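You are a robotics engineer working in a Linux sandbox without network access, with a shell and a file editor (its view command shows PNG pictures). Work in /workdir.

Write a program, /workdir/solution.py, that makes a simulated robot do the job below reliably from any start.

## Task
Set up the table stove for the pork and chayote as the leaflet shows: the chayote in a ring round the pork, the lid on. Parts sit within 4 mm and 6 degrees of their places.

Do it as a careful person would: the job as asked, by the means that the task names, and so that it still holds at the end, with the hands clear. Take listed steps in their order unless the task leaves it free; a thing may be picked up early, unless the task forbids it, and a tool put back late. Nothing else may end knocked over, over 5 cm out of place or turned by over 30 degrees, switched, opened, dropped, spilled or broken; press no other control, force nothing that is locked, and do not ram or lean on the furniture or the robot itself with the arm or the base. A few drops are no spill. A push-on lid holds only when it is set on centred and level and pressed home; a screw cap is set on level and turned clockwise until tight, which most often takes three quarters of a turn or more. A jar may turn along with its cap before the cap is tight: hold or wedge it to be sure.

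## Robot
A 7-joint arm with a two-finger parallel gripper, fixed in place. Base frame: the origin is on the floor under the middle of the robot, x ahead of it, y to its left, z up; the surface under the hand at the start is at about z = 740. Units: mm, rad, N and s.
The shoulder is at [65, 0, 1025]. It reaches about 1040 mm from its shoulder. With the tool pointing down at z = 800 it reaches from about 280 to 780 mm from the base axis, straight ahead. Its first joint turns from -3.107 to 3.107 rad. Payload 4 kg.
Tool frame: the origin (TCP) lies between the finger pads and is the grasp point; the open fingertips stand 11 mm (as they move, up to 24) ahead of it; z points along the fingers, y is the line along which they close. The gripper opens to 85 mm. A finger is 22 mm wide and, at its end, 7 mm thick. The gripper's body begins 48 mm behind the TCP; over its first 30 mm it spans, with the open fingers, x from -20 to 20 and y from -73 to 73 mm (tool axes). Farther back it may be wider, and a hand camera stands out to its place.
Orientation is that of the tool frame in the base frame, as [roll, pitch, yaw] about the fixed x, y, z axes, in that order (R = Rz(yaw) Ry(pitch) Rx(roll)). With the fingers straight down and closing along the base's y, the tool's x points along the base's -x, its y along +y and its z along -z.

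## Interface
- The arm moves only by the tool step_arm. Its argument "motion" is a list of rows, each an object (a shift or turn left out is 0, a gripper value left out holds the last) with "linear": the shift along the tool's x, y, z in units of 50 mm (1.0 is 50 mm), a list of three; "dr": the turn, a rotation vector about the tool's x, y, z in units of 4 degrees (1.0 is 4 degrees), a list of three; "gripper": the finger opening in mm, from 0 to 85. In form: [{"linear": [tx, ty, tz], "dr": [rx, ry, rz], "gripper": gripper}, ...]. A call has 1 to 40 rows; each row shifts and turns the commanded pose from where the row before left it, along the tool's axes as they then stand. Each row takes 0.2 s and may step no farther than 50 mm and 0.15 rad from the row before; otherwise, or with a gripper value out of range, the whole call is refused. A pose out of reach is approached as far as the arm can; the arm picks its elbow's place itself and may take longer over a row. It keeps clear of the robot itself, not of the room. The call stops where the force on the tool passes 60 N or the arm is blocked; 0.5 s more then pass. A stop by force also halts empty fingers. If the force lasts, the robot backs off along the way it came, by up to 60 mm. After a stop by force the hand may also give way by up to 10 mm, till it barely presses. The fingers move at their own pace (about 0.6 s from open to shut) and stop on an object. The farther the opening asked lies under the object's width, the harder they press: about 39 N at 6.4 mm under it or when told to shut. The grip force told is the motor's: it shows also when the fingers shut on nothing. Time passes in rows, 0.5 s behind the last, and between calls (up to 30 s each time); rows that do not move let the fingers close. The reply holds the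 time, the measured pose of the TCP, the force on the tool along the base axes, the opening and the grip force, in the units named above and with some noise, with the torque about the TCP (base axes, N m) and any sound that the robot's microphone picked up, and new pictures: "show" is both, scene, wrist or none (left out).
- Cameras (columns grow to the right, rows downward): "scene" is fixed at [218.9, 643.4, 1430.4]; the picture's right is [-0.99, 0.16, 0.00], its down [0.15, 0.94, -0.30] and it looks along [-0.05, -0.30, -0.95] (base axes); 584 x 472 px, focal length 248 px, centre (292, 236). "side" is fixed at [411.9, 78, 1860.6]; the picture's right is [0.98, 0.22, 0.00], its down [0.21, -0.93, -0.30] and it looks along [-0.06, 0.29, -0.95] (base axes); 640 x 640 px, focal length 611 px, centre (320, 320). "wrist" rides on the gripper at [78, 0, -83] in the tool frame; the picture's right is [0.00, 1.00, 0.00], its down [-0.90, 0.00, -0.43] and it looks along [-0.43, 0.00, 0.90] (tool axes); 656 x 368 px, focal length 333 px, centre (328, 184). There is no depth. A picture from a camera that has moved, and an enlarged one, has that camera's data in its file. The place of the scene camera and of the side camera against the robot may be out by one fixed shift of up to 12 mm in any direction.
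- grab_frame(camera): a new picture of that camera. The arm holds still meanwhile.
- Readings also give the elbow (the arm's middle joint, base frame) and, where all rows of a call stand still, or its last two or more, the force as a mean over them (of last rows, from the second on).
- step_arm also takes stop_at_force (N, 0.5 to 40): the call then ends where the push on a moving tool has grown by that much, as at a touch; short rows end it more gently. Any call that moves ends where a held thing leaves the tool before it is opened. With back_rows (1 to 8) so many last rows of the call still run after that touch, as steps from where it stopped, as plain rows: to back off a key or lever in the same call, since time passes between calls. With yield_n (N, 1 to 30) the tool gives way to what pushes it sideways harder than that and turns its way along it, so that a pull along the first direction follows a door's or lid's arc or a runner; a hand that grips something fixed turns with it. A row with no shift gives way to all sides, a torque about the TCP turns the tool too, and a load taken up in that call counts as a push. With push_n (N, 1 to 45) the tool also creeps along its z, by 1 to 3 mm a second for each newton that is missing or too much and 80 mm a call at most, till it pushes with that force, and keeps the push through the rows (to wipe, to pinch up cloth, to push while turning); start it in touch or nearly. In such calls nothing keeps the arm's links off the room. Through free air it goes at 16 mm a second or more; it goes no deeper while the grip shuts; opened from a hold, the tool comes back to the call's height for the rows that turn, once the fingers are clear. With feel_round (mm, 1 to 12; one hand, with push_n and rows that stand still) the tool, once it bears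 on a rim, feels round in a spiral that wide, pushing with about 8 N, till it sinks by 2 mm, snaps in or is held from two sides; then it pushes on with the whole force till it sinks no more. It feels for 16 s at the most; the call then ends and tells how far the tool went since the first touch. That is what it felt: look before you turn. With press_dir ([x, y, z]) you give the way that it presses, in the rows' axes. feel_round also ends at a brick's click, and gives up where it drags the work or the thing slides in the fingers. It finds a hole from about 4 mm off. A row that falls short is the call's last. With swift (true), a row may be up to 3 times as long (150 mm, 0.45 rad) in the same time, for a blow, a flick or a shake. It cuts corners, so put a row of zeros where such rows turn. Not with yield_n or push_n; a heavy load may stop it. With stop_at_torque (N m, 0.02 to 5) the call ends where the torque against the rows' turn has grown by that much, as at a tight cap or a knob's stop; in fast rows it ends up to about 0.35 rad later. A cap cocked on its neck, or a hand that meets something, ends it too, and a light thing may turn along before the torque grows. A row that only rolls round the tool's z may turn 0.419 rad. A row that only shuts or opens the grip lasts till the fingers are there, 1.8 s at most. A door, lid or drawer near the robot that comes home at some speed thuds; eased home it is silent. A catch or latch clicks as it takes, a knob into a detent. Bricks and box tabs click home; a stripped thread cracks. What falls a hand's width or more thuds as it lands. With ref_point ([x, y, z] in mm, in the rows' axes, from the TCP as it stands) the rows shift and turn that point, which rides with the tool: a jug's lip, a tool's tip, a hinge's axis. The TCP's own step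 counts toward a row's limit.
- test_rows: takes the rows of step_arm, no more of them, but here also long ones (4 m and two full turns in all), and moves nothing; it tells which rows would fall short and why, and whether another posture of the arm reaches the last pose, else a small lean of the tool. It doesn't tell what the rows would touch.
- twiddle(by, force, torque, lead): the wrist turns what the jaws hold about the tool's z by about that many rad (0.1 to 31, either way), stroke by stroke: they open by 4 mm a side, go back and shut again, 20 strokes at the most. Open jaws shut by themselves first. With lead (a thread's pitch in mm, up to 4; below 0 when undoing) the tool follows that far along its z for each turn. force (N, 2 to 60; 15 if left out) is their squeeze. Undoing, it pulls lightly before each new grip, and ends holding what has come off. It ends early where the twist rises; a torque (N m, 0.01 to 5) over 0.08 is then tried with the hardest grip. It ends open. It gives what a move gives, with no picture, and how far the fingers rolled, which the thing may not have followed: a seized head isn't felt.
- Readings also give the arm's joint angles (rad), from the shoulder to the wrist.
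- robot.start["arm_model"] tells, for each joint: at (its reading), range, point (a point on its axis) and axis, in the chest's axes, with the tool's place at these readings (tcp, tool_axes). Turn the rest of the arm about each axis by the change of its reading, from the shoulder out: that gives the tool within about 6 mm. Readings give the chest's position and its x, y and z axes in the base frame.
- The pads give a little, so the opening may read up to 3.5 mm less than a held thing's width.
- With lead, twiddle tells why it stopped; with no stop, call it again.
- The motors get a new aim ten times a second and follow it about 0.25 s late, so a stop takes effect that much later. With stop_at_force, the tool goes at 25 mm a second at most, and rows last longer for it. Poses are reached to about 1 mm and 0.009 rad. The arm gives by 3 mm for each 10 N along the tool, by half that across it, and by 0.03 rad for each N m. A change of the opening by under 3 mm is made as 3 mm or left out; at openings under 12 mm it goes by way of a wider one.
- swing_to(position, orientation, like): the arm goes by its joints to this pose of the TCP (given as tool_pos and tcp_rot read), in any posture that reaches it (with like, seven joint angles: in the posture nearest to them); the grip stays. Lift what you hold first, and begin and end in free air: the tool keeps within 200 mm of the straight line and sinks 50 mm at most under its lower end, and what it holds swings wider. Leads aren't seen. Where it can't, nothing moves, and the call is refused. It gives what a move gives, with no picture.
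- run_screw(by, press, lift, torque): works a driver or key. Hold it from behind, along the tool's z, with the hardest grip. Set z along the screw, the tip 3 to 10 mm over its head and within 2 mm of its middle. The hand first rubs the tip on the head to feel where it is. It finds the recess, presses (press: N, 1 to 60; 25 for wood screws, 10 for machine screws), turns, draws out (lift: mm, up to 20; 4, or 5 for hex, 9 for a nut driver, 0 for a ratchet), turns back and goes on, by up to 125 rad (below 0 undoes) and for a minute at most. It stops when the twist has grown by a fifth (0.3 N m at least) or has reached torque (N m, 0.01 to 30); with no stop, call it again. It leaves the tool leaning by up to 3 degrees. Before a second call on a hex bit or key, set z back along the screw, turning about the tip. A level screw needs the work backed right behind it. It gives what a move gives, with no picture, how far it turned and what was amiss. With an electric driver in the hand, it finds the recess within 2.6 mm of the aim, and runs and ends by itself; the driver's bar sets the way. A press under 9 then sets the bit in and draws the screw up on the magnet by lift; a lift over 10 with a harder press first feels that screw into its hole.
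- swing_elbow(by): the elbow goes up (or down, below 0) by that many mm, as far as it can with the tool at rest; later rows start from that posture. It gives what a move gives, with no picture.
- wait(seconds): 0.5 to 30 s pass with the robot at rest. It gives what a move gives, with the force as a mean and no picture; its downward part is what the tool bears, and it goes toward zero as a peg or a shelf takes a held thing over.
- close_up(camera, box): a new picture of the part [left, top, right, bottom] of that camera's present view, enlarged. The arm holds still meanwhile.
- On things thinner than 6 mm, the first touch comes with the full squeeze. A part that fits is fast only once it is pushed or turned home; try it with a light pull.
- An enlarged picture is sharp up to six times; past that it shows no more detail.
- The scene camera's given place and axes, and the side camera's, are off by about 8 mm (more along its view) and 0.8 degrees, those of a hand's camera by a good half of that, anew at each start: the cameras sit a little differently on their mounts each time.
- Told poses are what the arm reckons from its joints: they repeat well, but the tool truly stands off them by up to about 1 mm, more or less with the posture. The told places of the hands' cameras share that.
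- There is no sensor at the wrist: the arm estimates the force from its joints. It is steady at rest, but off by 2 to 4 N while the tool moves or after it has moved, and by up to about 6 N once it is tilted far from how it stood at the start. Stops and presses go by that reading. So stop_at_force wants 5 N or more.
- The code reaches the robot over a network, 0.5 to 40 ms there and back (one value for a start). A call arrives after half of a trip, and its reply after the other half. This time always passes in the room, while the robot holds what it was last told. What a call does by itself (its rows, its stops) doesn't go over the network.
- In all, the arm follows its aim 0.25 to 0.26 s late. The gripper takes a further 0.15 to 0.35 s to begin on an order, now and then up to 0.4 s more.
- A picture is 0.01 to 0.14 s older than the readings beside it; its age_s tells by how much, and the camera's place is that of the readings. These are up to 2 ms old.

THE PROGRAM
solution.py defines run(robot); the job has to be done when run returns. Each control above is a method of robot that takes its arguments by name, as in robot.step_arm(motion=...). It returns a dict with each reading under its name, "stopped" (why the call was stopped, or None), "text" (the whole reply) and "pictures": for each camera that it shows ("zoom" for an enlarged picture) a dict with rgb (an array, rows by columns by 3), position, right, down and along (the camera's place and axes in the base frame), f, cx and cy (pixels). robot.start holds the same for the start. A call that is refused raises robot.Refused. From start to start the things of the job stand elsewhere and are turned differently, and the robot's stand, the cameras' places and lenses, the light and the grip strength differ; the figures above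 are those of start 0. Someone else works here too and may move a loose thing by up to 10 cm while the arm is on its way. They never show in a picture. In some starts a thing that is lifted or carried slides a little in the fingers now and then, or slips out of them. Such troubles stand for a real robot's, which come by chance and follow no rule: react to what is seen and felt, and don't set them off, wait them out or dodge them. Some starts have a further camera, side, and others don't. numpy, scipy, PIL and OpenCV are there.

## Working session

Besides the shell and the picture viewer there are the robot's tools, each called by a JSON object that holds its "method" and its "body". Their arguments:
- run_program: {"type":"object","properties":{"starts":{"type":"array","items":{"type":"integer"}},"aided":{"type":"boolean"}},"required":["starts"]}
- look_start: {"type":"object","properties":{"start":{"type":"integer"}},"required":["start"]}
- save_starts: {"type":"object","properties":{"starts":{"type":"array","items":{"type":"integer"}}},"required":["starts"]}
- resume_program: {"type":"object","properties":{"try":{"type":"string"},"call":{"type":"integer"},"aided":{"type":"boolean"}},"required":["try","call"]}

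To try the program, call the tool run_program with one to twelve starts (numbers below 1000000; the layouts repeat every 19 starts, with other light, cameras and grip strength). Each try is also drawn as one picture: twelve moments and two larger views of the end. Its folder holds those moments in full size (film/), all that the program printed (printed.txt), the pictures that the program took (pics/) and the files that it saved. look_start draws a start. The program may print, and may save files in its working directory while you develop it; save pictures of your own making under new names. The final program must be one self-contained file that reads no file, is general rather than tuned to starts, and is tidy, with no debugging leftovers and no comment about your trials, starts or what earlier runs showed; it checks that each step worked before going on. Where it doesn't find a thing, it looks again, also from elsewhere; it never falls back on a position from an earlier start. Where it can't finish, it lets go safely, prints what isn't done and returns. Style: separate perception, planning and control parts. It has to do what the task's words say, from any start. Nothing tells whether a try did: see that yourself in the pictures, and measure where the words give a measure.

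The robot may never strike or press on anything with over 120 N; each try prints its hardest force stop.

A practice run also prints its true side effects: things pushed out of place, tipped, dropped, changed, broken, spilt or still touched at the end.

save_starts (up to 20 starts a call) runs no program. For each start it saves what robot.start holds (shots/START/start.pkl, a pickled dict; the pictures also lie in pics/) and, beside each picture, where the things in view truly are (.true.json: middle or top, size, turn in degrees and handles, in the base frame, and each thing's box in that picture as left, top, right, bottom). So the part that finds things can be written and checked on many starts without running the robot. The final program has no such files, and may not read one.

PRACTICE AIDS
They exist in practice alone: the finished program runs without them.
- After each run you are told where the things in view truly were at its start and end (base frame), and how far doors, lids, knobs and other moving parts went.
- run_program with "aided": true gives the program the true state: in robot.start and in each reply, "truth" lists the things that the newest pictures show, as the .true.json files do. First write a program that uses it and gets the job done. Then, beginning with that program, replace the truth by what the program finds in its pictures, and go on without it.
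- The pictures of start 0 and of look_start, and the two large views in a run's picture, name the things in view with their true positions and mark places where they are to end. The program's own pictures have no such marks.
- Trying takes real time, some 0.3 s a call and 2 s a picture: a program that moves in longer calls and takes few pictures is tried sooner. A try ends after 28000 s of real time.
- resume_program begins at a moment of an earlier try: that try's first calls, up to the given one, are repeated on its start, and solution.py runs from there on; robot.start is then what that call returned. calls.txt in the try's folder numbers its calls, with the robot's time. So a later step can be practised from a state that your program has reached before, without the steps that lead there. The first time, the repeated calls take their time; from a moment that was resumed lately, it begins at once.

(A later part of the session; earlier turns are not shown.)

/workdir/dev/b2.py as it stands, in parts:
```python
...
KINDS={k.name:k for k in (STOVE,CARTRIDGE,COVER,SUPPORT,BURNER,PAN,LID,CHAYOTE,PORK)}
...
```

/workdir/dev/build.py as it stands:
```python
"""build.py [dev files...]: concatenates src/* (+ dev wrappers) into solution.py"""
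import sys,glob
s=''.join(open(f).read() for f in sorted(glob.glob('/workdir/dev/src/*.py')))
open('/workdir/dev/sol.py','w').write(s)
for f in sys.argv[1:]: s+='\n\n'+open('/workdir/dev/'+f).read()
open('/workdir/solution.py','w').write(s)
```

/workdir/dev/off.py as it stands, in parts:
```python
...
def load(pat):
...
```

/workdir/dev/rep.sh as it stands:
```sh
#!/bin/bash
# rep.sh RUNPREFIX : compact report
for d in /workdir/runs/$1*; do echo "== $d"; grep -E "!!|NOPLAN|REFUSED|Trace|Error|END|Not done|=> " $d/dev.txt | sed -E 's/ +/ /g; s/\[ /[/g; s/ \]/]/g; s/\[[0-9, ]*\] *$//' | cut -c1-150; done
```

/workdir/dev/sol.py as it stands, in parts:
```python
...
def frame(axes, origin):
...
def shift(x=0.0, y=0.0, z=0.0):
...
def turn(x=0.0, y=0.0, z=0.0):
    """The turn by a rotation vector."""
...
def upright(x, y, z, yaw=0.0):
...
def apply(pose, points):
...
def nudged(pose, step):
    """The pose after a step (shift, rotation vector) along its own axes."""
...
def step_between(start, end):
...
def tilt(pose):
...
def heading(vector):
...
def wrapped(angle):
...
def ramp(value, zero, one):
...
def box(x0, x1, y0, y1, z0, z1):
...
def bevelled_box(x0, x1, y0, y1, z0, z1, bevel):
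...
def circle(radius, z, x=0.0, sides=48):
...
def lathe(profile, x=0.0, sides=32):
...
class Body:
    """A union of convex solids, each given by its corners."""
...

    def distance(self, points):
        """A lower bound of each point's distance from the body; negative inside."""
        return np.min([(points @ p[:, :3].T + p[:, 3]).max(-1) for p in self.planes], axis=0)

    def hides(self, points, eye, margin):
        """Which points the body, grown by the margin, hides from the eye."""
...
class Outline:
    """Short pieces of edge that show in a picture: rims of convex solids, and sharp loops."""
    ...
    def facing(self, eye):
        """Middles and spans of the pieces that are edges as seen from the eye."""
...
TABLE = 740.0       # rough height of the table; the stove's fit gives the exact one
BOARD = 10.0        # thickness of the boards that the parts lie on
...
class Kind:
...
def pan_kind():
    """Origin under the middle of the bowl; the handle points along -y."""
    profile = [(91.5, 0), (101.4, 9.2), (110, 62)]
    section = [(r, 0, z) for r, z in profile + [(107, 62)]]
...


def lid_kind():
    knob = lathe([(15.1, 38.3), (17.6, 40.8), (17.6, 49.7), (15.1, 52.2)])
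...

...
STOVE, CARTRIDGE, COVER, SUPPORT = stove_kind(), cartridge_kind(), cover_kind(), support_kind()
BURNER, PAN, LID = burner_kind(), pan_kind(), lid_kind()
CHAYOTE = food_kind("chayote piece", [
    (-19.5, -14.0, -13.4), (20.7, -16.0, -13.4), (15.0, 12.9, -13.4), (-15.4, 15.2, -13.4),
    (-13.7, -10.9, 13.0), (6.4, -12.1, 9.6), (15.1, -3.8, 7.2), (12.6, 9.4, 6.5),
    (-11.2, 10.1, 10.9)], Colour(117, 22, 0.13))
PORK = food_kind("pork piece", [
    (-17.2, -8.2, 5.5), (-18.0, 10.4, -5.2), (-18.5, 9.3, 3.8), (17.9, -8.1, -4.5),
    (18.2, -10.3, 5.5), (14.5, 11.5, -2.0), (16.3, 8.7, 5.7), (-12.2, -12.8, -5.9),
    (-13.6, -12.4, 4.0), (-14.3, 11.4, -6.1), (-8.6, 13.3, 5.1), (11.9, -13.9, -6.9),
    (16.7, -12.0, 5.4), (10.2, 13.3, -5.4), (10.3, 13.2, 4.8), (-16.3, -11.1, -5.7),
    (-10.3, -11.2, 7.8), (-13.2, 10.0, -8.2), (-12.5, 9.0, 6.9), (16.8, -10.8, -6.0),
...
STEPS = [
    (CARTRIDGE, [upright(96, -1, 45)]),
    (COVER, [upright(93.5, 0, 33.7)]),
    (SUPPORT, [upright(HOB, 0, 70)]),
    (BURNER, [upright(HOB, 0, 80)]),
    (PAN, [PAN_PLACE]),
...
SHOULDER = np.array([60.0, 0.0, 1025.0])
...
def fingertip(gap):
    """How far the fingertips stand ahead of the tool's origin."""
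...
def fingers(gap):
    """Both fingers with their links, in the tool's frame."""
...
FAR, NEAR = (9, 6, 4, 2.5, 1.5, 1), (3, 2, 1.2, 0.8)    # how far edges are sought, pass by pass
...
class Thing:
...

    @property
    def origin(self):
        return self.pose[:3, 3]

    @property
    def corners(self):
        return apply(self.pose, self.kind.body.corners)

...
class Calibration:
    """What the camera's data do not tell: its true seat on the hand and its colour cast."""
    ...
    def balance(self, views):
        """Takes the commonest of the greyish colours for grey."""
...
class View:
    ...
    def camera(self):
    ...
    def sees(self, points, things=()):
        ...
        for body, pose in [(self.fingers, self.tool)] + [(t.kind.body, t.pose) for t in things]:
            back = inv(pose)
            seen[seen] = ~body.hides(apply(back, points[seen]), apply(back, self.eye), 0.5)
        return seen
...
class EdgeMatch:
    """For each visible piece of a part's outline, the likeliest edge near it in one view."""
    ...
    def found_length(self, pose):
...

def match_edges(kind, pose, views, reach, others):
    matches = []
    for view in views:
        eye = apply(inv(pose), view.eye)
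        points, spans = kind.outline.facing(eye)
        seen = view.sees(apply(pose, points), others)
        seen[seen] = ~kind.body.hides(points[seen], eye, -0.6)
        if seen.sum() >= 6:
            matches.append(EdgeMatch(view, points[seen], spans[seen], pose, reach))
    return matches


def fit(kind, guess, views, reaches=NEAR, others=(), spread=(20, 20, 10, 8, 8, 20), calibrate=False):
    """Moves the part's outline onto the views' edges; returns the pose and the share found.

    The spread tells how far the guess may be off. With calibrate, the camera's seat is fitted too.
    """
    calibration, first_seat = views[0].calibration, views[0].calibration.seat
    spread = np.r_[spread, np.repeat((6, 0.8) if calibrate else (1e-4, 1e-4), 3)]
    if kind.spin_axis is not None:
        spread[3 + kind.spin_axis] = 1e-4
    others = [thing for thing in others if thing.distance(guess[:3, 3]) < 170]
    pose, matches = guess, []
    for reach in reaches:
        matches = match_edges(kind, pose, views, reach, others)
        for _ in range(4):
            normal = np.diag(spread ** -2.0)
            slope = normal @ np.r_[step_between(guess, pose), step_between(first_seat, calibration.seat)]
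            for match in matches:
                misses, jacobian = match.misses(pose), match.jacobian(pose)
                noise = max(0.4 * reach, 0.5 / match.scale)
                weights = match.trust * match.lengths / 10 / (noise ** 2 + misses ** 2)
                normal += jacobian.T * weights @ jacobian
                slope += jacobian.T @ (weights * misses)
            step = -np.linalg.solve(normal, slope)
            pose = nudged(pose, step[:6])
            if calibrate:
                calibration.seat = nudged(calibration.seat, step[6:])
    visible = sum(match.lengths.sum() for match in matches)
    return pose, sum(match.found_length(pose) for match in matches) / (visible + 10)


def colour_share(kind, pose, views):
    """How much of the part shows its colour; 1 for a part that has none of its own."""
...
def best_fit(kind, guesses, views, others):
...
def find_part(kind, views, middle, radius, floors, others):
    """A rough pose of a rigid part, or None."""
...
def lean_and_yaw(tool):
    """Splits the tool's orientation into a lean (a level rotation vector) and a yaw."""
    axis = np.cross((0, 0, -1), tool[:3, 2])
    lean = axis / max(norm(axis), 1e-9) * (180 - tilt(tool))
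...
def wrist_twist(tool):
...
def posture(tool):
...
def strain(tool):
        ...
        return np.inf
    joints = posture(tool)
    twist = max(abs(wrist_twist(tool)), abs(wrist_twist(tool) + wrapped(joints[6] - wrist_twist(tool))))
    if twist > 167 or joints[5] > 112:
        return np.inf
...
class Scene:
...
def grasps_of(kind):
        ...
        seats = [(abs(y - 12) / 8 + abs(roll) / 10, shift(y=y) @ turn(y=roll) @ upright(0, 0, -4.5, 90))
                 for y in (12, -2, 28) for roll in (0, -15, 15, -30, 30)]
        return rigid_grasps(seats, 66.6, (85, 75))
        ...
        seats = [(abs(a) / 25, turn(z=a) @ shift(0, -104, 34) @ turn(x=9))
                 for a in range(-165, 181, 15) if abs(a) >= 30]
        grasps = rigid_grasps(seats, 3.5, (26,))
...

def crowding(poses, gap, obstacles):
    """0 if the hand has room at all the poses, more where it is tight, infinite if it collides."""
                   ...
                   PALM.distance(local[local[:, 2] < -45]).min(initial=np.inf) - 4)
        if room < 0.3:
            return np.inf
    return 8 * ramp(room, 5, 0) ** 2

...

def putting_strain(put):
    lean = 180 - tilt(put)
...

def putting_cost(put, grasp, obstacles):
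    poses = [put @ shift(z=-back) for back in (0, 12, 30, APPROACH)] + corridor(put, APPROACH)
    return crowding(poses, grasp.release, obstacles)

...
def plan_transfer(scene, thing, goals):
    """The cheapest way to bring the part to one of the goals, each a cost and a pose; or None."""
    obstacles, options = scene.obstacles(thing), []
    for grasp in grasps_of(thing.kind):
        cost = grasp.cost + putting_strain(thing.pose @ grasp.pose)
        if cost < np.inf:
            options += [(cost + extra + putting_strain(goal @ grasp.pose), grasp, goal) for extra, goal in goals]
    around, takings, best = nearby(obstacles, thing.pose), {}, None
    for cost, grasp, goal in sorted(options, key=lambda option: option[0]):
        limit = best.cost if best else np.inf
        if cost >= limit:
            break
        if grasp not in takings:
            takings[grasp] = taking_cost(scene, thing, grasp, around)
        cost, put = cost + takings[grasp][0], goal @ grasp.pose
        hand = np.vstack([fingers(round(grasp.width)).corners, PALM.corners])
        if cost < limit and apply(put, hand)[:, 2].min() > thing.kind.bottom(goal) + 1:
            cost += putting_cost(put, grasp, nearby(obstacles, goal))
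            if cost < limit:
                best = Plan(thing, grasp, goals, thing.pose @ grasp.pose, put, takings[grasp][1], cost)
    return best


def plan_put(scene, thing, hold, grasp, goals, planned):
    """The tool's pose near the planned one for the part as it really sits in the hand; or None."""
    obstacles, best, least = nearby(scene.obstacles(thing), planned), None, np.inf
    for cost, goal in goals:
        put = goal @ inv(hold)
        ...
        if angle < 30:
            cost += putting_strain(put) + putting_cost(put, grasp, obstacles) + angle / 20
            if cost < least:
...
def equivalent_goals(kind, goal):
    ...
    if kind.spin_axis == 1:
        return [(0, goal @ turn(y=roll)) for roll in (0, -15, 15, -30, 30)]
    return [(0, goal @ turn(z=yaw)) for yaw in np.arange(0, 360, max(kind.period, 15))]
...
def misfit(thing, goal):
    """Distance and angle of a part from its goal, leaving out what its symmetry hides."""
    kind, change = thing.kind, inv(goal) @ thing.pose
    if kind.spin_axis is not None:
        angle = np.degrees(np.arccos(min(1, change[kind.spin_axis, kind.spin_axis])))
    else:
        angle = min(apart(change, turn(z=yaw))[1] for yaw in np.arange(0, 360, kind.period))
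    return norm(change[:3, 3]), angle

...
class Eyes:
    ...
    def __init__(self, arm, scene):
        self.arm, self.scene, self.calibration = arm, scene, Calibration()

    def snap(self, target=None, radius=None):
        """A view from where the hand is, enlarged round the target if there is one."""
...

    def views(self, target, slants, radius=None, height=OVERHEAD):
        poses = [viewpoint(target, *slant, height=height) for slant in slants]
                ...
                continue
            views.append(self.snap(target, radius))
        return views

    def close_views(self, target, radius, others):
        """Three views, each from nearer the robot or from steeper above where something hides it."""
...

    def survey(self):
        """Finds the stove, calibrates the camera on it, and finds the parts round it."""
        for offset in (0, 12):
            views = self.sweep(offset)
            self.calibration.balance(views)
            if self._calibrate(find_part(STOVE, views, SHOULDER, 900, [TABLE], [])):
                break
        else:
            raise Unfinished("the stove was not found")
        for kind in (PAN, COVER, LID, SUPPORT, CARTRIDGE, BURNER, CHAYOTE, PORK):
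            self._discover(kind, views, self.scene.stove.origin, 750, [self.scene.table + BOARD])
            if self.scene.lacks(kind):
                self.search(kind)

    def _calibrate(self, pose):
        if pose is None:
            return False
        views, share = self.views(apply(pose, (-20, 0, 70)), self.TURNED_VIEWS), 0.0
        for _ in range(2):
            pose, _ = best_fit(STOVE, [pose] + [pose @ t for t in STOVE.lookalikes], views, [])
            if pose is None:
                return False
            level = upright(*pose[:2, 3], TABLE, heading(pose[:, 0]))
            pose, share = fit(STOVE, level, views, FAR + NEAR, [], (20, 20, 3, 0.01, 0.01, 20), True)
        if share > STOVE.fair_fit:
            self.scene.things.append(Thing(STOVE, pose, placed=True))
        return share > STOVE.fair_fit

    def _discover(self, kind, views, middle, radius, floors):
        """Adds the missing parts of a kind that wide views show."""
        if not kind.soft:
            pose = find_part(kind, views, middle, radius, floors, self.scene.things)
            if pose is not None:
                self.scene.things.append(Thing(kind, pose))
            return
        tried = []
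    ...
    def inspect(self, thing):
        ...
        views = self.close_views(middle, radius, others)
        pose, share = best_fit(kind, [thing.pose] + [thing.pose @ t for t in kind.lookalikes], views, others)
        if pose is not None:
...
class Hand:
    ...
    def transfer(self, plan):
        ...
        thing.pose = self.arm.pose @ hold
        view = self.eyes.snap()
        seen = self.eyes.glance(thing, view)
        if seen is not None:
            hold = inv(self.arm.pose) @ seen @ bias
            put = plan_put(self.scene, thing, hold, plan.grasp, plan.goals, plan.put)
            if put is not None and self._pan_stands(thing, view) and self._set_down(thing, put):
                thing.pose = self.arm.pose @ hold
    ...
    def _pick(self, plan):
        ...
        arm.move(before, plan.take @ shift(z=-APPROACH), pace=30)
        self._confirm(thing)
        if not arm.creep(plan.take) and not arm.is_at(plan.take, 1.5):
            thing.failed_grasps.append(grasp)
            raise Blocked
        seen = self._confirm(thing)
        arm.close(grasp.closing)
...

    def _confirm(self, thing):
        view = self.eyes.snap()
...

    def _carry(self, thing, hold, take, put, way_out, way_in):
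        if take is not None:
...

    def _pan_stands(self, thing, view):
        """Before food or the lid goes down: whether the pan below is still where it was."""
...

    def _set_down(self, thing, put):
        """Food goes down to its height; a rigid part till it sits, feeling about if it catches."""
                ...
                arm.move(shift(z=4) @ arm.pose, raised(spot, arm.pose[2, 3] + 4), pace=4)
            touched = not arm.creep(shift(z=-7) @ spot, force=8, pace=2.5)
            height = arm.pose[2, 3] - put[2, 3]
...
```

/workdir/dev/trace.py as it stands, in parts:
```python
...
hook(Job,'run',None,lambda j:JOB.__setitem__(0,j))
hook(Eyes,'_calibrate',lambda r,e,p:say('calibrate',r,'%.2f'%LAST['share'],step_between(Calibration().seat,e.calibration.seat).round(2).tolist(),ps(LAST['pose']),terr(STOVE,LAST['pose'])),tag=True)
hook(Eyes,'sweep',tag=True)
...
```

View /tmp/a.png

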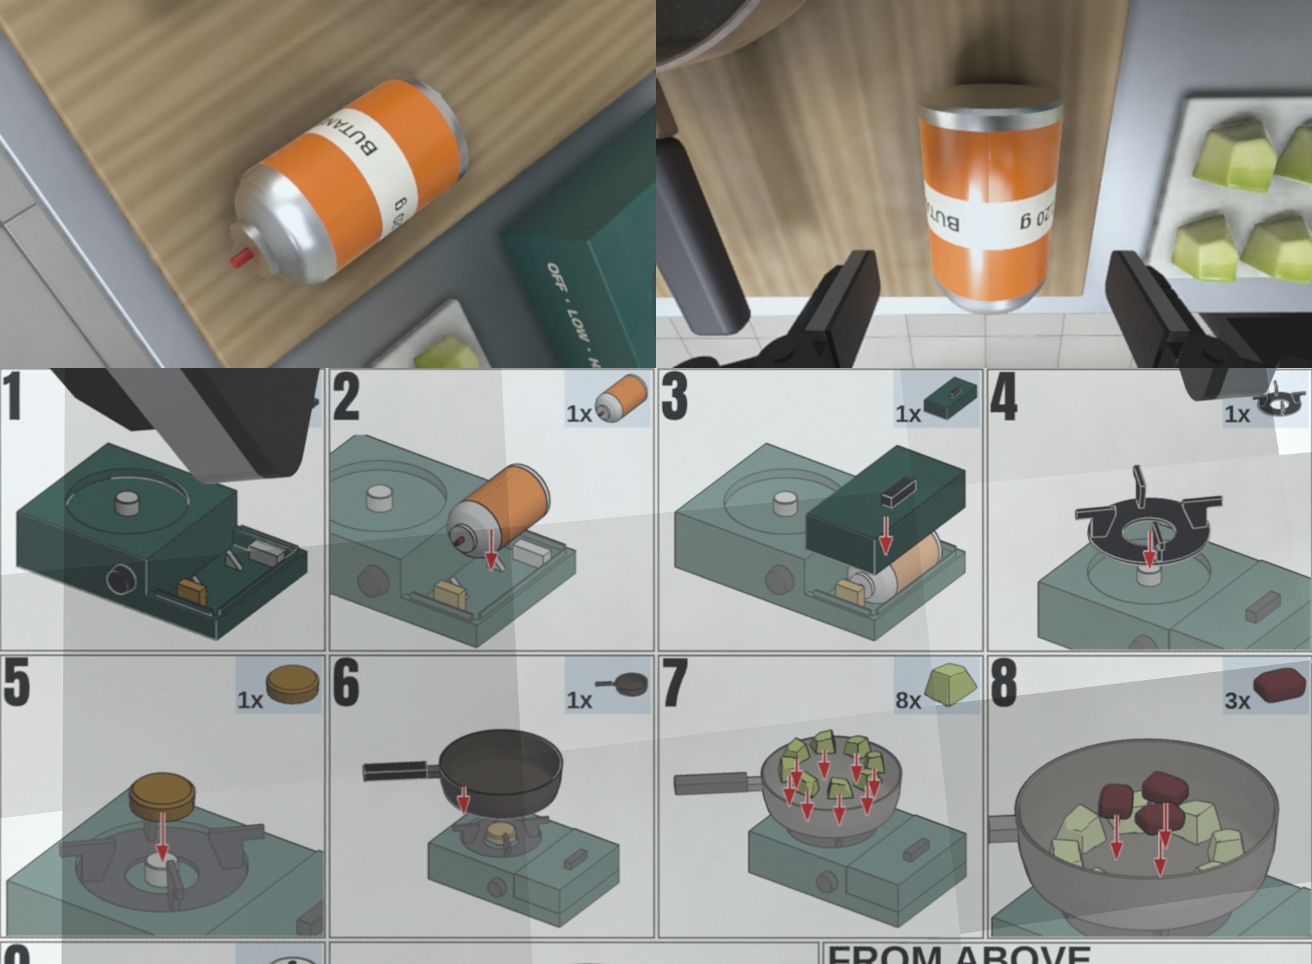

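```bash
cd /workdir/dev; cat > ed.py <<'EOF'
"""ed(file_no, old, new): exact unique replacement in src"""
import glob
def ed(n,old,new):
    f=glob.glob(f'/workdir/dev/src/{n}_*.py')[0] if isinstance(n,int) else '/workdir/dev/'+n
    s=open(f).read(); assert s.count(old)==1,(n,s.count(old),old[:70]); open(f,'w').write(s.replace(old,new))
def between(n,a,b,new):
    """replaces from the start of a up to the start of b"""
    f=glob.glob(f'/workdir/dev/src/{n}_*.py')[0] if isinstance(n,int) else '/workdir/dev/'+n
    s=open(f).read(); assert s.count(a)==1,(n,s.count(a),a); i=s.index(a); j=s.index(b,i+1) if b else len(s)
    open(f,'w').write(s[:i]+new+s[j:])
EOF
python - <<'EOF'
from ed import *
between(2,'    profile = [(91.5, 0), (101.4','def lid_kind','''    profile = [(91.5, 0), (102.3, 9.5), (110.2, 59), (107.4, 61.7)]
    section = [(r, 0, z) for r, z in profile]
    wall = [np.vstack([apply(turn(z=yaw + side), section) for side in (0, 15)])
            for yaw in range(0, 360, 15)]
    handle = [bevelled_box(-13.5, 13.5, -244.6, -134.3, 45.7, 59.9, 3.8),
              box(-10.8, 10.8, -135, -107.6, 45, 53)]
    floor = lathe([(91.5, 0), (95, 4.5)], sides=24)
    outline = Outline([lathe(profile, sides=64)] + handle, [circle(108.8, 62.4, sides=64)])
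    return Kind("pan", Body(wall + handle + [floor]), outline, 60)


''')
between(3,'def match_edges(','def colour_share','''def match_edges(kind, pose, views, reach, others):
    others = [thing for thing in others if thing.distance(pose[:3, 3]) < 170]
    matches = []
    for view in views:
        eye = apply(inv(pose), view.eye)
        points, spans = kind.outline.facing(eye)
        seen = view.sees(apply(pose, points), others)
        seen[seen] = ~kind.body.hides(points[seen], eye, -0.6)
        if seen.sum() >= 6:
            matches.append(EdgeMatch(view, points[seen], spans[seen], pose, reach))
    return matches


def normal_equations(matches, pose, reach):
    """Robust least squares for a step of the part (first six) and of the camera (last six)."""
    normal, slope = np.zeros((12, 12)), np.zeros(12)
    for match in matches:
        misses, jacobian = match.misses(pose), match.jacobian(pose)
        noise = max(0.4 * reach, 0.5 / match.scale)
        weights = match.trust * match.lengths / 10 / (noise ** 2 + misses ** 2)
        normal += jacobian.T * weights @ jacobian
        slope += jacobian.T @ (weights * misses)
    return normal, slope


def fit(kind, guess, views, reaches=NEAR, others=(), spread=(20, 20, 10, 8, 8, 20)):
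    """Moves the part's outline onto the views' edges; returns the pose and the share found.

    The spread tells how far the guess may be off, along and about each of the part's axes.
    """
    firmness = np.array(spread, float) ** -2
    if kind.spin_axis is not None:
        firmness[3 + kind.spin_axis] = 1e6
    pose, matches = guess, []
    for reach in reaches:
        matches = match_edges(kind, pose, views, reach, others)
        for _ in range(4):
            normal, slope = normal_equations(matches, pose, reach)
            slope = slope[:6] + firmness * step_between(guess, pose)
            pose = nudged(pose, -np.linalg.solve(normal[:6, :6] + np.diag(firmness), slope))
    visible = sum(match.lengths.sum() for match in matches)
    return pose, sum(match.found_length(pose) for match in matches) / (visible + 10)


def fit_camera(things, views, reaches):
    """Fits the camera's seat on the hand together with the poses of the things."""
    calibration, firmness = views[0].calibration, np.repeat((6, 0.8), 3) ** -2
    for reach in reaches:
        matches = [match_edges(t.kind, t.pose, views, reach, set(things) - {t}) for t in things]
        for _ in range(4):
            total = np.diag(firmness)
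            pull, responses = firmness * step_between(Calibration().seat, calibration.seat), []
            for thing, found in zip(things, matches):
                normal, slope = normal_equations(found, thing.pose, reach)
                tipping = 1e4 if tilt(thing.pose) < 0.1 else 0.02
                give = inv(normal[:6, :6] + np.diag([0.01, 0.01, 0.05, tipping, tipping, 0.01]))
                responses.append((give @ slope[:6], give @ normal[:6, 6:]))
                total += normal[6:, 6:] - normal[6:, :6] @ give @ normal[:6, 6:]
                pull += slope[6:] - normal[6:, :6] @ give @ slope[:6]
            step = -np.linalg.solve(total, pull)
            calibration.seat = nudged(calibration.seat, step)
            for thing, (own, coupled) in zip(things, responses):
                thing.pose = nudged(thing.pose, -own - coupled @ step)


''')
ed(3,'''            back = inv(pose)
            seen[seen] = ~body.hides(apply(back, points[seen]), apply(back, self.eye), 0.5)''','''            if seen.any():
                back = inv(pose)
                seen[seen] = ~body.hides(apply(back, points[seen]), apply(back, self.eye), 0.5)''')
ed(4,'for a in range(-165, 181, 15) if abs(a) >= 30]','for a in range(-171, 180, 18) if abs(a) > 20]')
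ed(4,'def crowding(poses, gap, obstacles):','def crowding(poses, gap, obstacles, least_room=0.3):')
ed(4,'''        if room < 0.3:
            return np.inf
    return 8 * ramp(room, 5, 0) ** 2''','''        if room < least_room:
            return np.inf
    return 8 * max(0.0, 1 - room / 5) ** 2''')
ed(4,'def putting_cost(put, grasp, obstacles):','def putting_cost(put, grasp, obstacles, least_room=0.3):')
ed(4,'return crowding(poses, grasp.release, obstacles)','return crowding(poses, grasp.release, obstacles, least_room)')
ed(4,'putting_cost(put, grasp, obstacles) + angle / 20','putting_cost(put, grasp, obstacles, -1.5) + angle / 20')
ed(4,'[(0, goal @ turn(y=roll)) for roll in (0, -15, 15, -30, 30)]','[(abs(roll) / 3, goal @ turn(y=roll)) for roll in (0, -15, 15, -30, 30)]')
ed(4,'for y in (12, -2, 28) for roll in (0, -15, 15, -30, 30)]','for y in (12, -2, 28) for roll in (0, -8, 8, -15, 15, -30, 30)]')
ed(4,'''    return norm(change[:3, 3]), angle''','''    x, y, z = thing.origin - goal[:3, 3]
    return norm([x, y, 1.6 * max(0.0, abs(z) - 2)]), angle''')
ed(4,'''"""Distance and angle of a part from its goal, leaving out what its symmetry hides."""''','''"""Distance and angle of a part from its goal, leaving out what its symmetry hides.

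    A part that rests in its place has the right height, so 2 mm are put down to the camera.
    """''')
between(5,'    def survey(self):','    def _discover','''    def survey(self):
        """Finds the stove and the parts round it, and calibrates the camera on them."""
        for offset in (0, 12, 6):
            self.album = []
            views = self.sweep(offset)
            self.calibration.balance(views)
            if self._find_stove(views):
                break
        else:
            raise Unfinished("the stove was not found")
        for kind in (PAN, COVER, LID, SUPPORT, CARTRIDGE, BURNER, CHAYOTE, PORK):
            self._discover(kind, views, self.scene.stove.origin, 750, [self.scene.table + BOARD])
            if self.scene.lacks(kind):
                self.search(kind)
        fit_camera(self.scene.things, self.album, (4, 2.5, 1.5, 1, 1, 0.8, 0.8))
        self.album = None

    def _find_stove(self, views):
        pose = find_part(STOVE, views, SHOULDER, 900, [TABLE], [])
        if pose is None:
            return False
        views, stove = self.views(apply(pose, (-20, 0, 70)), self.TURNED_VIEWS), Thing(STOVE, pose, True)
        for _ in range(2):
            pose, _ = best_fit(STOVE, stove.alternatives, views, [])
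            if pose is None:
                return False
            stove.pose = upright(*pose[:2, 3], TABLE, heading(pose[:, 0]))
            fit_camera([stove], views, FAR + NEAR)
        if fit(STOVE, stove.pose, views)[1] < 0.7:
            self.calibration.seat = Calibration().seat
            return False
        self.scene.things.append(stove)
        return True

''')
ed(5,'''        self.arm, self.scene, self.calibration = arm, scene, Calibration()
''','''        self.arm, self.scene, self.calibration = arm, scene, Calibration()
        self.album = None       # all views of a survey, while it lasts
''')
ed(5,'''            views.append(self.snap(target, radius))
        return views''','''            views.append(self.snap(target, radius))
        if self.album is not None:
            self.album += views
        return views''')
ed(3,'''    def distance(self, points):
        return self.kind''','''    @property
    def alternatives(self):
        """Its pose, and those that it may be mistaken for."""
        return [self.pose] + [self.pose @ change for change in self.kind.lookalikes]

    def distance(self, points):
        return self.kind''')
ed(5,'best_fit(kind, [thing.pose] + [thing.pose @ t for t in kind.lookalikes], views, others)','best_fit(kind, thing.alternatives, views, others)')
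between(5,'    def _confirm(self, thing):','    def _carry','''    def _confirm(self, thing, grasp):
        """Checks that the spot to be gripped is where it was measured."""
        view = self.eyes.snap_ahead(thing)
        seen = self.eyes.glance(thing, view)
        if seen is not None:
            drift = (apply(seen, grasp.spot) - apply(thing.pose, grasp.spot)) @ view.camera[:3, :3]
            if norm(drift * (1, 1, 0.3)) < 3 + len(thing.failed_grasps):
                return seen
        thing.failed_grasps.append(grasp)
        raise Moved

''')
ed(5,'        self._confirm(thing)\n','        self._confirm(thing, grasp)\n')
ed(5,'seen = self._confirm(thing)','seen = self._confirm(thing, grasp)')
ed(4,'''    @property
    def release(self):''','''    @property
    def spot(self):
        """The middle of where the pads touch, in the part's frame."""
        return apply(self.pose, (0, 0, fingertip(self.width) - 8))

    @property
    def release(self):''')
ed(5,'''    def views(self, target, slants''','''    def snap_ahead(self, thing):
        """A view of a part at the fingers."""
        return self.snap(thing.origin, 45 if thing.kind.soft else None)

    def views(self, target, slants''')
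between(5,'        view = self.eyes.snap()\n        seen = self.eyes.glance(thing, view)\n        if seen is not None:\n            hold','            put = plan_put','''        seen = self.eyes.glance(thing, self.eyes.snap_ahead(thing))
        if seen is not None:
            hold = settled_hold(thing.kind, plan.grasp, hold, inv(self.arm.pose) @ seen @ bias)
''')
ed(5,'self._pan_stands(thing, view) and','self._pan_stands(thing) and')
between(5,'    def _pan_stands','    def _set_down','''    def _pan_stands(self, thing):
        """Before food or the lid goes down: whether the pan below is still where it was."""
        for pan in self.scene.all(PAN):
            if pan is not thing and norm(pan.origin[:2] - thing.origin[:2]) < 100:
                seen = self.eyes.glance(pan, self.eyes.snap())
                return seen is not None and norm((seen - pan.pose)[:2] @ (0, 0, PAN.face, 1)) < 6
        return True

''')
ed(4,'def plan_put(','''def settled_hold(kind, grasp, gripped, seen):
    """How the part will sit in the hand once it rests: as seen, less its sag across the pads."""
    if kind.soft:
        return seen
    pads = shift(*apply(gripped, grasp.spot))
    change = step_between(pads, seen @ inv(gripped) @ pads) * (1, 1, 1, 0, 1, 1)
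    return nudged(pads, change) @ inv(pads) @ gripped


def plan_put(''')
ed(5,'''            touched = not arm.creep(shift(z=-7) @ spot, force=8, pace=2.5)''','''            overshoot = 2 if thing.kind is PAN else 7       # the pan would tip rather than push back
            touched = not arm.creep(shift(z=-overshoot) @ spot, force=8, pace=2.5)''')
ed('trace.py',"""hook(Eyes,'_calibrate',lambda r,e,p:say('calibrate',r,'%.2f'%LAST['share'],step_between(Calibration().seat,e.calibration.seat).round(2).tolist(),ps(LAST['pose']),terr(STOVE,LAST['pose'])),tag=True)""",
"""hook(Eyes,'_find_stove',lambda r,e,p:say('find_stove' if r else '!! find_stove','%.2f'%LAST['share']),tag=True)
hook(G,'fit_camera',lambda r,ts,vs,re:say('fit_camera',len(ts),step_between(Calibration().seat,vs[0].calibration.seat).round(2).tolist(),ps(ts[0].pose),terr(STOVE,ts[0].pose)))""")
EOF
python build.py logwrap.py trace.py; python -m pyflakes sol.py 2>&1 | head
cat > prof.py <<'EOF'
from b2 import *
import cProfile,pstats
L,V,cal=load('014_start1'); e=L[392]; sc=Scene(); sc.things=[Thing(KINDS[k],p,pl) for k,p,pl in e['scene']]
t=[t for t in sc.all(CHAYOTE) if not t.placed]
goals=equivalent_goals(CHAYOTE,sc.stove.pose@dict(STEPS)[CHAYOTE][3]); grasps_of(CHAYOTE)
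def f():
    for x in t:
        t0=time.time(); p=plan_transfer(sc,x,goals); print(x.origin,p and p.cost,time.time()-t0)
cProfile.run('f()','/tmp/prof'); pstats.Stats('/tmp/prof').sort_stats('cumtime').print_stats(9)
EOF
python prof.py | grep -v '^$' | cut -c1-150
```

```text
python3.13: No module named pyflakes
[312.5 230.1 764.5] 4.251511769691036 5.748577833175659
[376.3 181.4 764.9] 5.3666028271216595 5.88741397857666
[376.2 230.1 765. ] 7.002878007722475 6.524720907211304
[376.3 327.6 764.7] 5.371376835469676 5.964386224746704
[376.3 278.9 764.8] 7.149104685836463 6.348891496658325
Thu Dec 31 07:12:12 2026    /tmp/prof
         32672892 function calls (32672877 primitive calls) in 30.476 seconds
   Ordered by: cumulative time
   List reduced from 189 to 9 due to restriction <9>
   ncalls  tottime  percall  cumtime  percall filename:lineno(function)
        1    0.000    0.000   30.476   30.476 {built-in method builtins.exec}
        1    0.000    0.000   30.475   30.475 <string>:1(<module>)
        1    0.002    0.002   30.475   30.475 /workdir/dev/prof.py:6(f)
        5    0.132    0.026   30.472    6.094 /workdir/dev/sol.py:1046(plan_transfer)
    37560    0.108    0.000   24.498    0.001 /workdir/dev/sol.py:1032(putting_strain)
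    71430    0.454    0.000   24.124    0.000 /workdir/dev/sol.py:823(strain)
   187698    0.240    0.000   14.302    0.000 /workdir/dev/sol.py:806(wrist_twist)
   187698    1.302    0.000   12.956    0.000 /workdir/dev/sol.py:799(lean_and_yaw)
```

```bash
cd /workdir/dev; python - <<'EOF'
from ed import *
ed(4,'axis = np.cross((0, 0, -1), tool[:3, 2])','axis = np.array([tool[1, 2], -tool[0, 2], 0])')
ed(4,'''    joints = posture(tool)
    twist = max(abs(wrist_twist(tool)), abs(wrist_twist(tool) + wrapped(joints[6] - wrist_twist(tool))))
''','''    joints, twist = posture(tool), wrist_twist(tool)
    twist = max(abs(twist), abs(twist + wrapped(joints[6] - twist)))
''')
between(4,'def putting_strain','def putting_cost','''def leaning_cost(tool):
    lean = 180 - tilt(tool)
    return lean / 10 if lean < 58 else np.inf


def working_strain(tool):
    return max(strain(tool), strain(tool @ shift(z=-APPROACH)))


''')
between(4,'    obstacles, options = scene.obstacles(thing), []','def settled_hold','''    obstacles, options = scene.obstacles(thing), []
    for grasp in grasps_of(thing.kind):
        take = thing.pose @ grasp.pose
        if leaning_cost(take) < np.inf and (cost := working_strain(take)) < np.inf:
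            cost += grasp.cost + leaning_cost(take)
            options += [(cost + extra + leaning_cost(goal @ grasp.pose), grasp, goal) for extra, goal in goals]
    around, takings, best = nearby(obstacles, thing.pose), {}, None
    for cost, grasp, goal in sorted(options, key=lambda option: option[0]):
        limit = best.cost if best else np.inf
        if cost >= limit:
            break
        if grasp not in takings:
            takings[grasp] = taking_cost(scene, thing, grasp, around)
        cost, put = cost + takings[grasp][0], goal @ grasp.pose
        hand = np.vstack([fingers(round(grasp.width)).corners, PALM.corners])
        if cost < limit and apply(put, hand)[:, 2].min() > thing.kind.bottom(goal) + 1:
            cost += working_strain(put)
            if cost < limit:
                cost += putting_cost(put, grasp, nearby(obstacles, goal))
            if cost < limit:
                best = Plan(thing, grasp, goals, thing.pose @ grasp.pose, put, takings[grasp][1], cost)
    return best


''')
ed(4,'''            cost += putting_strain(put) + putting_cost(put, grasp, obstacles, -1.5) + angle / 20
''','''            cost += leaning_cost(put) + working_strain(put) + angle / 20
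            if cost < least:
                cost += putting_cost(put, grasp, obstacles, -1.5)
''')
EOF
python build.py logwrap.py trace.py; python prof.py | grep -v '^$' | cut -c1-150 | head -5
```

```text
[312.5 230.1 764.5] 4.251511769691036 1.61297607421875
[376.3 181.4 764.9] 5.3666028271216595 1.3286833763122559
[376.2 230.1 765. ] 7.002878007722474 1.7781424522399902
[376.3 327.6 764.7] 5.371376835469675 1.1412651538848877
[376.3 278.9 764.8] 7.149104685836462 1.4663233757019043
```

{"method": "run_program", "body": {"starts": [1,14], "aided": true}}

```text
start 1: the program ran to its end; ended at 1358 s after 736 calls; force stops 0; side effects: none; picture: runs/015_start1/film.png
truly, at the start (base frame, mm): table stove middle [544.0, 230.0, 784.0], turned -89.0 degrees; gas cartridge middle [352.0, 468.0, 783.0], turned -90.0 degrees; cartridge cover middle [418.0, -306.0, 782.0], turned 101.0 degrees; stove pan support middle [361.0, -65.0, 771.0], turned -90.0 degrees; brass burner head middle [609.0, -289.0, 758.0], turned -19.0 degrees; small deep pan middle [470.0, 616.0, 781.0], turned -90.0 degrees; raw chayote piece middle [376.0, 328.0, 764.0], turned 0.0 degrees; raw chayote piece middle [312.0, 328.0, 764.0], turned 8.0 degrees; raw chayote piece middle [376.0, 279.0, 764.0], turned -8.0 degrees; raw chayote piece middle [312.0, 279.0, 764.0], turned 0.0 degrees; raw chayote piece middle [376.0, 230.0, 764.0], turned 8.0 degrees; raw chayote piece middle [312.0, 230.0, 764.0], turned -8.0 degrees; raw chayote piece middle [376.0, 181.0, 764.0], turned 0.0 degrees; raw chayote piece middle [312.0, 181.0, 764.0], turned 8.0 degrees; pork collar piece middle [307.0, 78.0, 759.0], turned 46.0 degrees; pork collar piece middle [312.0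, 132.0, 759.0], turned 0.0 degrees
truly, at the end (base frame, mm): table stove middle [544.0, 230.0, 784.0], turned -89.0 degrees; gas cartridge middle [553.0, 134.0, 785.0], turned -89.0 degrees; cartridge cover middle [553.0, 136.0, 806.0], turned -89.0 degrees; stove pan support middle [551.0, 280.0, 831.0], turned -90.0 degrees; brass burner head middle [551.0, 279.0, 828.0], turned 29.0 degrees; small deep pan middle [509.0, 332.0, 883.0], turned -139.0 degrees; raw chayote piece middle [553.0, 213.0, 871.0], turned 2.0 degrees; raw chayote piece middle [618.0, 282.0, 871.0], turned 88.0 degrees; raw chayote piece middle [505.0, 327.0, 871.0], turned -133.0 degrees; raw chayote piece middle [600.0, 328.0, 871.0], turned 139.0 degrees; raw chayote piece middle [507.0, 231.0, 871.0], turned -43.0 degrees; raw chayote piece middle [550.0, 347.0, 871.0], turned -178.0 degrees; raw chayote piece middle [486.0, 279.0, 871.0], turned -90.0 degrees; raw chayote piece middle [600.0, 234.0, 871.0], turned 44.0 degrees; pork collar piece middle [539.0, 257.0, 866.0], turned -28.0 degrees; pork collar piece middle [580.0, 281.0, 866.0], turned 91.0 degrees

start 14: the program ran to its end; ended at 2300 s after 1249 calls; force stops 0; side effects: none; picture: runs/015_start14/film.png
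truly, at the start (base frame, mm): table stove middle [420.0, 590.0, 784.0], turned -45.0 degrees; gas cartridge middle [113.0, 614.0, 783.0], turned -43.0 degrees; cartridge cover middle [595.0, 76.0, 780.0], turned -157.0 degrees; stove pan support middle [478.0, 245.0, 771.0], turned -45.0 degrees; brass burner head middle [747.0, 255.0, 758.0], turned 42.0 degrees; small deep pan middle [85.0, 802.0, 781.0], turned -43.0 degrees; raw chayote piece middle [211.0, 533.0, 764.0], turned 45.0 degrees; raw chayote piece middle [166.0, 488.0, 764.0], turned 53.0 degrees; raw chayote piece middle [246.0, 499.0, 764.0], turned 37.0 degrees; raw chayote piece middle [200.0, 453.0, 764.0], turned 45.0 degrees; raw chayote piece middle [280.0, 464.0, 764.0], turned 53.0 degrees; raw chayote piece middle [254.0, 406.0, 764.0], turned -38.0 degrees; raw chayote piece middle [315.0, 429.0, 764.0], turned 45.0 degrees; raw chayote piece middle [346.0, 263.0, 759.0], turned 48.0 degrees; pork collar piece middle [349.0, 394.0, 759.0], turned 37.0 degrees; pork collar piece middle [268.0, 327.0, 755.0], turned 43.0 degrees
truly, at the end (base frame, mm): table stove middle [421.0, 589.0, 784.0], turned -45.0 degrees; gas cartridge middle [493.0, 527.0, 785.0], turned -45.0 degrees; cartridge cover middle [493.0, 529.0, 806.0], turned -45.0 degrees; stove pan support middle [391.0, 630.0, 831.0], turned 46.0 degrees; brass burner head middle [390.0, 630.0, 828.0], turned 84.0 degrees; small deep pan middle [324.0, 636.0, 883.0], turned -94.0 degrees; raw chayote piece middle [343.0, 677.0, 871.0], turned -132.0 degrees; raw chayote piece middle [378.0, 701.0, 871.0], turned -177.0 degrees; raw chayote piece middle [325.0, 627.0, 871.0], turned -86.0 degrees; raw chayote piece middle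 [459.0, 631.0, 871.0], turned 87.0 degrees; raw chayote piece middle [280.0, 464.0, 764.0], turned 53.0 degrees; raw chayote piece middle [415.0, 704.0, 871.0], turned 162.0 degrees; raw chayote piece middle [444.0, 669.0, 871.0], turned 137.0 degrees; raw chayote piece middle [346.0, 263.0, 759.0], turned 48.0 degrees; pork collar piece middle [349.0, 394.0, 759.0], turned 37.0 degrees; pork collar piece middle [267.0, 327.0, 755.0], turned 43.0 degrees
```

```bash
/workdir/dev/rep.sh 015 | head -90
```

```text
== /workdir/runs/015_start1
#103 => misfit 1.2 0.1 [-0.3 1.2 -1.] ERR [-0.3 -0.1 0.1] yaw -0.5 tilt 0/4 
#133 => misfit 0.7 0.2 [-0.1 0.7 -0.7] ERR [0.2 0.2 0.2] yaw -0.4 tilt 0/0 
#162 => misfit 0.6 0.3 [-0.6 0.3 -0.3] ERR [0.2 -0.7 0.4] yaw 0.4 tilt 0/0 
#192 => misfit 1.1 0.2 [1. 0.5 0.1] ERR [0.5 -0.3 0.7] yaw -0.4 tilt 0/0 
#219 => misfit 2.6 0.2 [-1.5 2.1 0.4] ERR [0.5 -1.6 1.1] yaw -0.3 tilt 0/0 
#246 => misfit 3.0 0.3 [-2.5 1.5 0.4] ERR [0.8 -1.6 1.1] yaw -0.2 tilt 0/0 
#273 => misfit 2.9 0.4 [-2.5 1.4 0.3] ERR [0.6 -0.6 0.9] yaw -0.0 tilt 0/0 
#302 => misfit 1.5 3.5 [0.2 1.5 0.1] ERR [-0.4 -0.7 0.5] yaw -0.7 tilt 0/0 
#333 => misfit 2.6 4.7 [-0.3 2.5 0.3] ERR [0.1 -0.3 0.5] yaw -0.9 tilt 0/0 
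#361 => misfit 2.6 0.9 [-2.4 1. -0.1] ERR [0.6 -0.7 0.1] yaw -1.3 tilt 0/0 
#389 => misfit 0.9 2.8 [-0.6 0.7 0.4] ERR [0.5 -0.2 0.7] yaw -0.4 tilt 0/0 
#417 => misfit 2.0 2.8 [-0.1 2. 0.1] ERR [-0.5 0.3 0.7] yaw -1.0 tilt 0/0 
#447 => misfit 1.8 0.8 [0.9 1.6 0.3] ERR [0.6 -0.7 0.5] yaw -0.4 tilt 0/0 
#476 => misfit 1.2 0.6 [-0.3 1.2 0.2] ERR [0.1 0.7 0.9] yaw -0.6 tilt 0/0 
#505 => misfit 1.9 4.0 [-0.4 1.8 -0.2] ERR [0.5 -0.5 0.2] yaw -1.2 tilt 0/0 
#533 => misfit 2.5 3.3 [0.5 2.4 0.3] ERR [-0.3 -0.4 0.7] yaw -0.5 tilt 0/0 
#562 => misfit 1.3 1.4 [-0.5 1.1 0.3] ERR [0.1 0. 0.6] yaw 0.2 tilt 0/0 
#590 => misfit 2.3 1.5 [2. 1.1 -0.2] ERR [0.4 0. 0.5] yaw 0.3 tilt 0/0 
#619 => misfit 1.9 1.2 [0.7 1.7 0.1] ERR [0.5 -0.4 0.7] yaw -0.4 tilt 0/0 
#648 => misfit 0.2 0.6 [-0.1 -0.2 -0.5] ERR [-0.4 -0.6 -0.3] yaw 0.4 tilt 0/0 
#677 => misfit 1.2 1.6 [0.6 1.1 -0.4] ERR [-41.3 21.2 -0.2] yaw 118.2 tilt 0/0 
#706 => misfit 0.1 1.2 [0. -0.1 -0.9] ERR [0.2 -0.5 -0.5] yaw -0.1 tilt 0/0 
#736 => misfit 0.6 0.2 [0.6 0.1 -1.7] 
#736 END t 1358.1 cpu 133 pics 260
== /workdir/runs/015_start14
REFUSED swing_to it found no way there; nothing moved
#108 => misfit 0.7 0.2 [-0.6 0.4 -0.1] ERR [0.4 1.8 0.1] yaw 0.3 tilt 0/3 
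#137 => misfit 0.8 0.1 [0.7 0.5 -0.5] ERR [0.4 1.4 -0.6] yaw 0.3 tilt 0/0 
#166 => misfit 1.0 0.3 [0.6 0.8 -0.2] ERR [0.3 1.5 0.] yaw -0.4 tilt 0/0 
#194 => misfit 0.2 0.2 [0.2 0. -0.2] ERR [0.6 1.2 0.1] yaw -0.4 tilt 0/0 
#222 => misfit 3.1 0.2 [0.2 3.1 0.5] ERR [1.2 1.5 0.7] yaw 0.2 tilt 0/0 
#251 => misfit 1.9 0.2 [-0.4 1.8 0.4] ERR [0.9 1.1 0.7] yaw 0.2 tilt 0/0 
#280 => misfit 1.4 6.9 [-0.6 -1.3 0.2] ERR [0.2 1. 0.4] yaw -0.6 tilt 0/0 
#308 => misfit 1.3 2.1 [0.1 -1.3 0.2] ERR [0.6 0.5 0.4] yaw 0.4 tilt 0/0 
#337 => misfit 1.7 1.6 [-1.7 0.2 0.] ERR [0.5 0.9 0.2] yaw -1.3 tilt 0/0 
#365 => misfit 1.6 6.1 [-0.5 1.5 -0.4] ERR [-0.6 1.2 -0.3] yaw -1.8 tilt 0/0 
#393 => misfit 1.6 3.1 [1.3 1. -0.6] ERR [-0.1 2. -0.5] yaw -1.8 tilt 0/0 
#421 => misfit 2.0 2.3 [2. -0.1 0.3] ERR [-0.5 0.9 0.5] yaw -0.4 tilt 0/0 
#449 => misfit 2.9 0.2 [-0.9 2.8 0.3] ERR [0.7 1.7 0.4] yaw -0.8 tilt 0/0 
#477 => misfit 1.6 6.1 [0.3 1.6 -0.2] ERR [-0.7 1. -0.1] yaw -0.8 tilt 0/0 
#504 => misfit 1.1 6.2 [-1. 0.2 -0.3] ERR [-0.3 1.7 -0.2] yaw -1.9 tilt 0/0 
#531 => misfit 1.1 4.9 [-0. 1.1 -0.3] ERR [-0.2 1.7 -0.2] yaw -2.6 tilt 0/0 
#558 => misfit 1.3 1.2 [-0.3 1.3 0.5] ERR [1.2 1.3 0.5] yaw -0.5 tilt 0/0 
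#587 => misfit 1.4 4.0 [-1. 1. 0.4] ERR [-0.1 1.7 0.4] yaw -0.3 tilt 3/0 
#610 !! put back
#616 !! stove [426.7 595.9 740.2] y-44.8 t0.2
#639 !! put back
#645 !! stove [428.1 594.2 740.2] y-44.7 t0.2
#673 => misfit 0.6 2.5 [0.3 -0.5 0.2] ERR [1. 1.6 0.1] yaw -0.3 tilt 0/0 
#673 NOPLAN chayote piece [457.4 631.7 871.4] y86.4 t4.3 35 1.2s
#673 NOPLAN chayote piece [437.6 680.9 871.3] y138.1 t0.0 35 0.2s
#692 !! set_down FAILED [1.5 -0.1 23.3] 24.5 12.6 [-0.7, -3.4, 2.6]
#698 !! put back
#704 !! stove [428. 594.1 740.2] y-44.7 t0.2
#704 NOPLAN chayote piece [437.6 680.8 871.3] y138.1 t0.0 35 0.2s
#722 !! set_down FAILED [1. -0.5 22.7] 24.5 14.4 [0.5, -2.5, 2.5]
#728 !! put back
#734 !! stove [427.9 594.3 740.2] y-44.7 t0.2
#734 NOPLAN chayote piece [437.4 681. 871.3] y138.1 t0.0 35 0.2s
#754 !! set_down FAILED [-0.8 0.6 22.5] 24.5 12.9 [-0.3, -2.3, 2.5]
#760 !! put back
#766 !! stove [428. 594.3 740.2] y-44.7 t0.2
#766 NOPLAN chayote piece [437.6 681. 871.3] y138.1 t0.0 35 0.2s
#786 !! set_down FAILED [0.9 -0.1 21.6] 24.8 16.1 [-2.9, -2.1, 2.7]
#792 !! put back
#798 !! stove [427.9 594.2 740.2] y-44.8 t0.2
#798 NOPLAN chayote piece [437.5 680.9 871.3] y138.0 t0.0 35 0.2s
#817 !! set_down FAILED [0.9 0.1 22.] 24.5 16.5 [0.3, -0.6, 2.4]
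#823 !! put back
#830 !! stove [427.9 594.2 740.2] y-44.8 t0.2
#830 NOPLAN chayote piece [437.5 680.8 871.3] y138.0 t0.0 35 0.2s
#849 !! set_down FAILED [-0.1 -0.5 22.] 25.6 13.9 [-0.1, -2.6, 1.0]
#855 !! put back
#861 !! stove [428. 594.6 740.2] y-44.6 t0.2
#861 NOPLAN chayote piece [437.4 681.2 871.3] y138.2 t0.0 35 0.2s
#882 !! set_down FAILED [1.1 -0.4 20.9] 24.8 14.6 [-0.7, -3.1, 2.3]
#888 !! put back
#894 !! stove [427.8 594.2 740.2] y-44.7 t0.2
#894 NOPLAN chayote piece [437.3 680.9 871.3] y138.1 t0.0 35 0.2s
#914 !! set_down FAILED [0.3 0. 19.9] 25.6 16.4 [-2.7, -1.9, 2.4]
#920 !! put back
#926 !! stove [427.9 594.4 740.2] y-44.7 t0.2
#926 NOPLAN chayote piece [437.4 681. 871.3] y138.1 t0.0 35 0.2s
#947 !! set_down FAILED [0.8 -0.3 19.2] 25.6 12.4 [-2.1, -0.7, 1.5]
#953 !! put back
#959 !! stove [428.1 594.4 740.2] y-44.8 t0.2
#959 NOPLAN chayote piece [437.7 681. 871.3] y138.0 t0.0 35 0.2s
#979 !! set_down FAILED [0.5 -0.2 20.9] 26.5 15.7 [-2.4, -3.2, 1.2]
#985 !! put back
```

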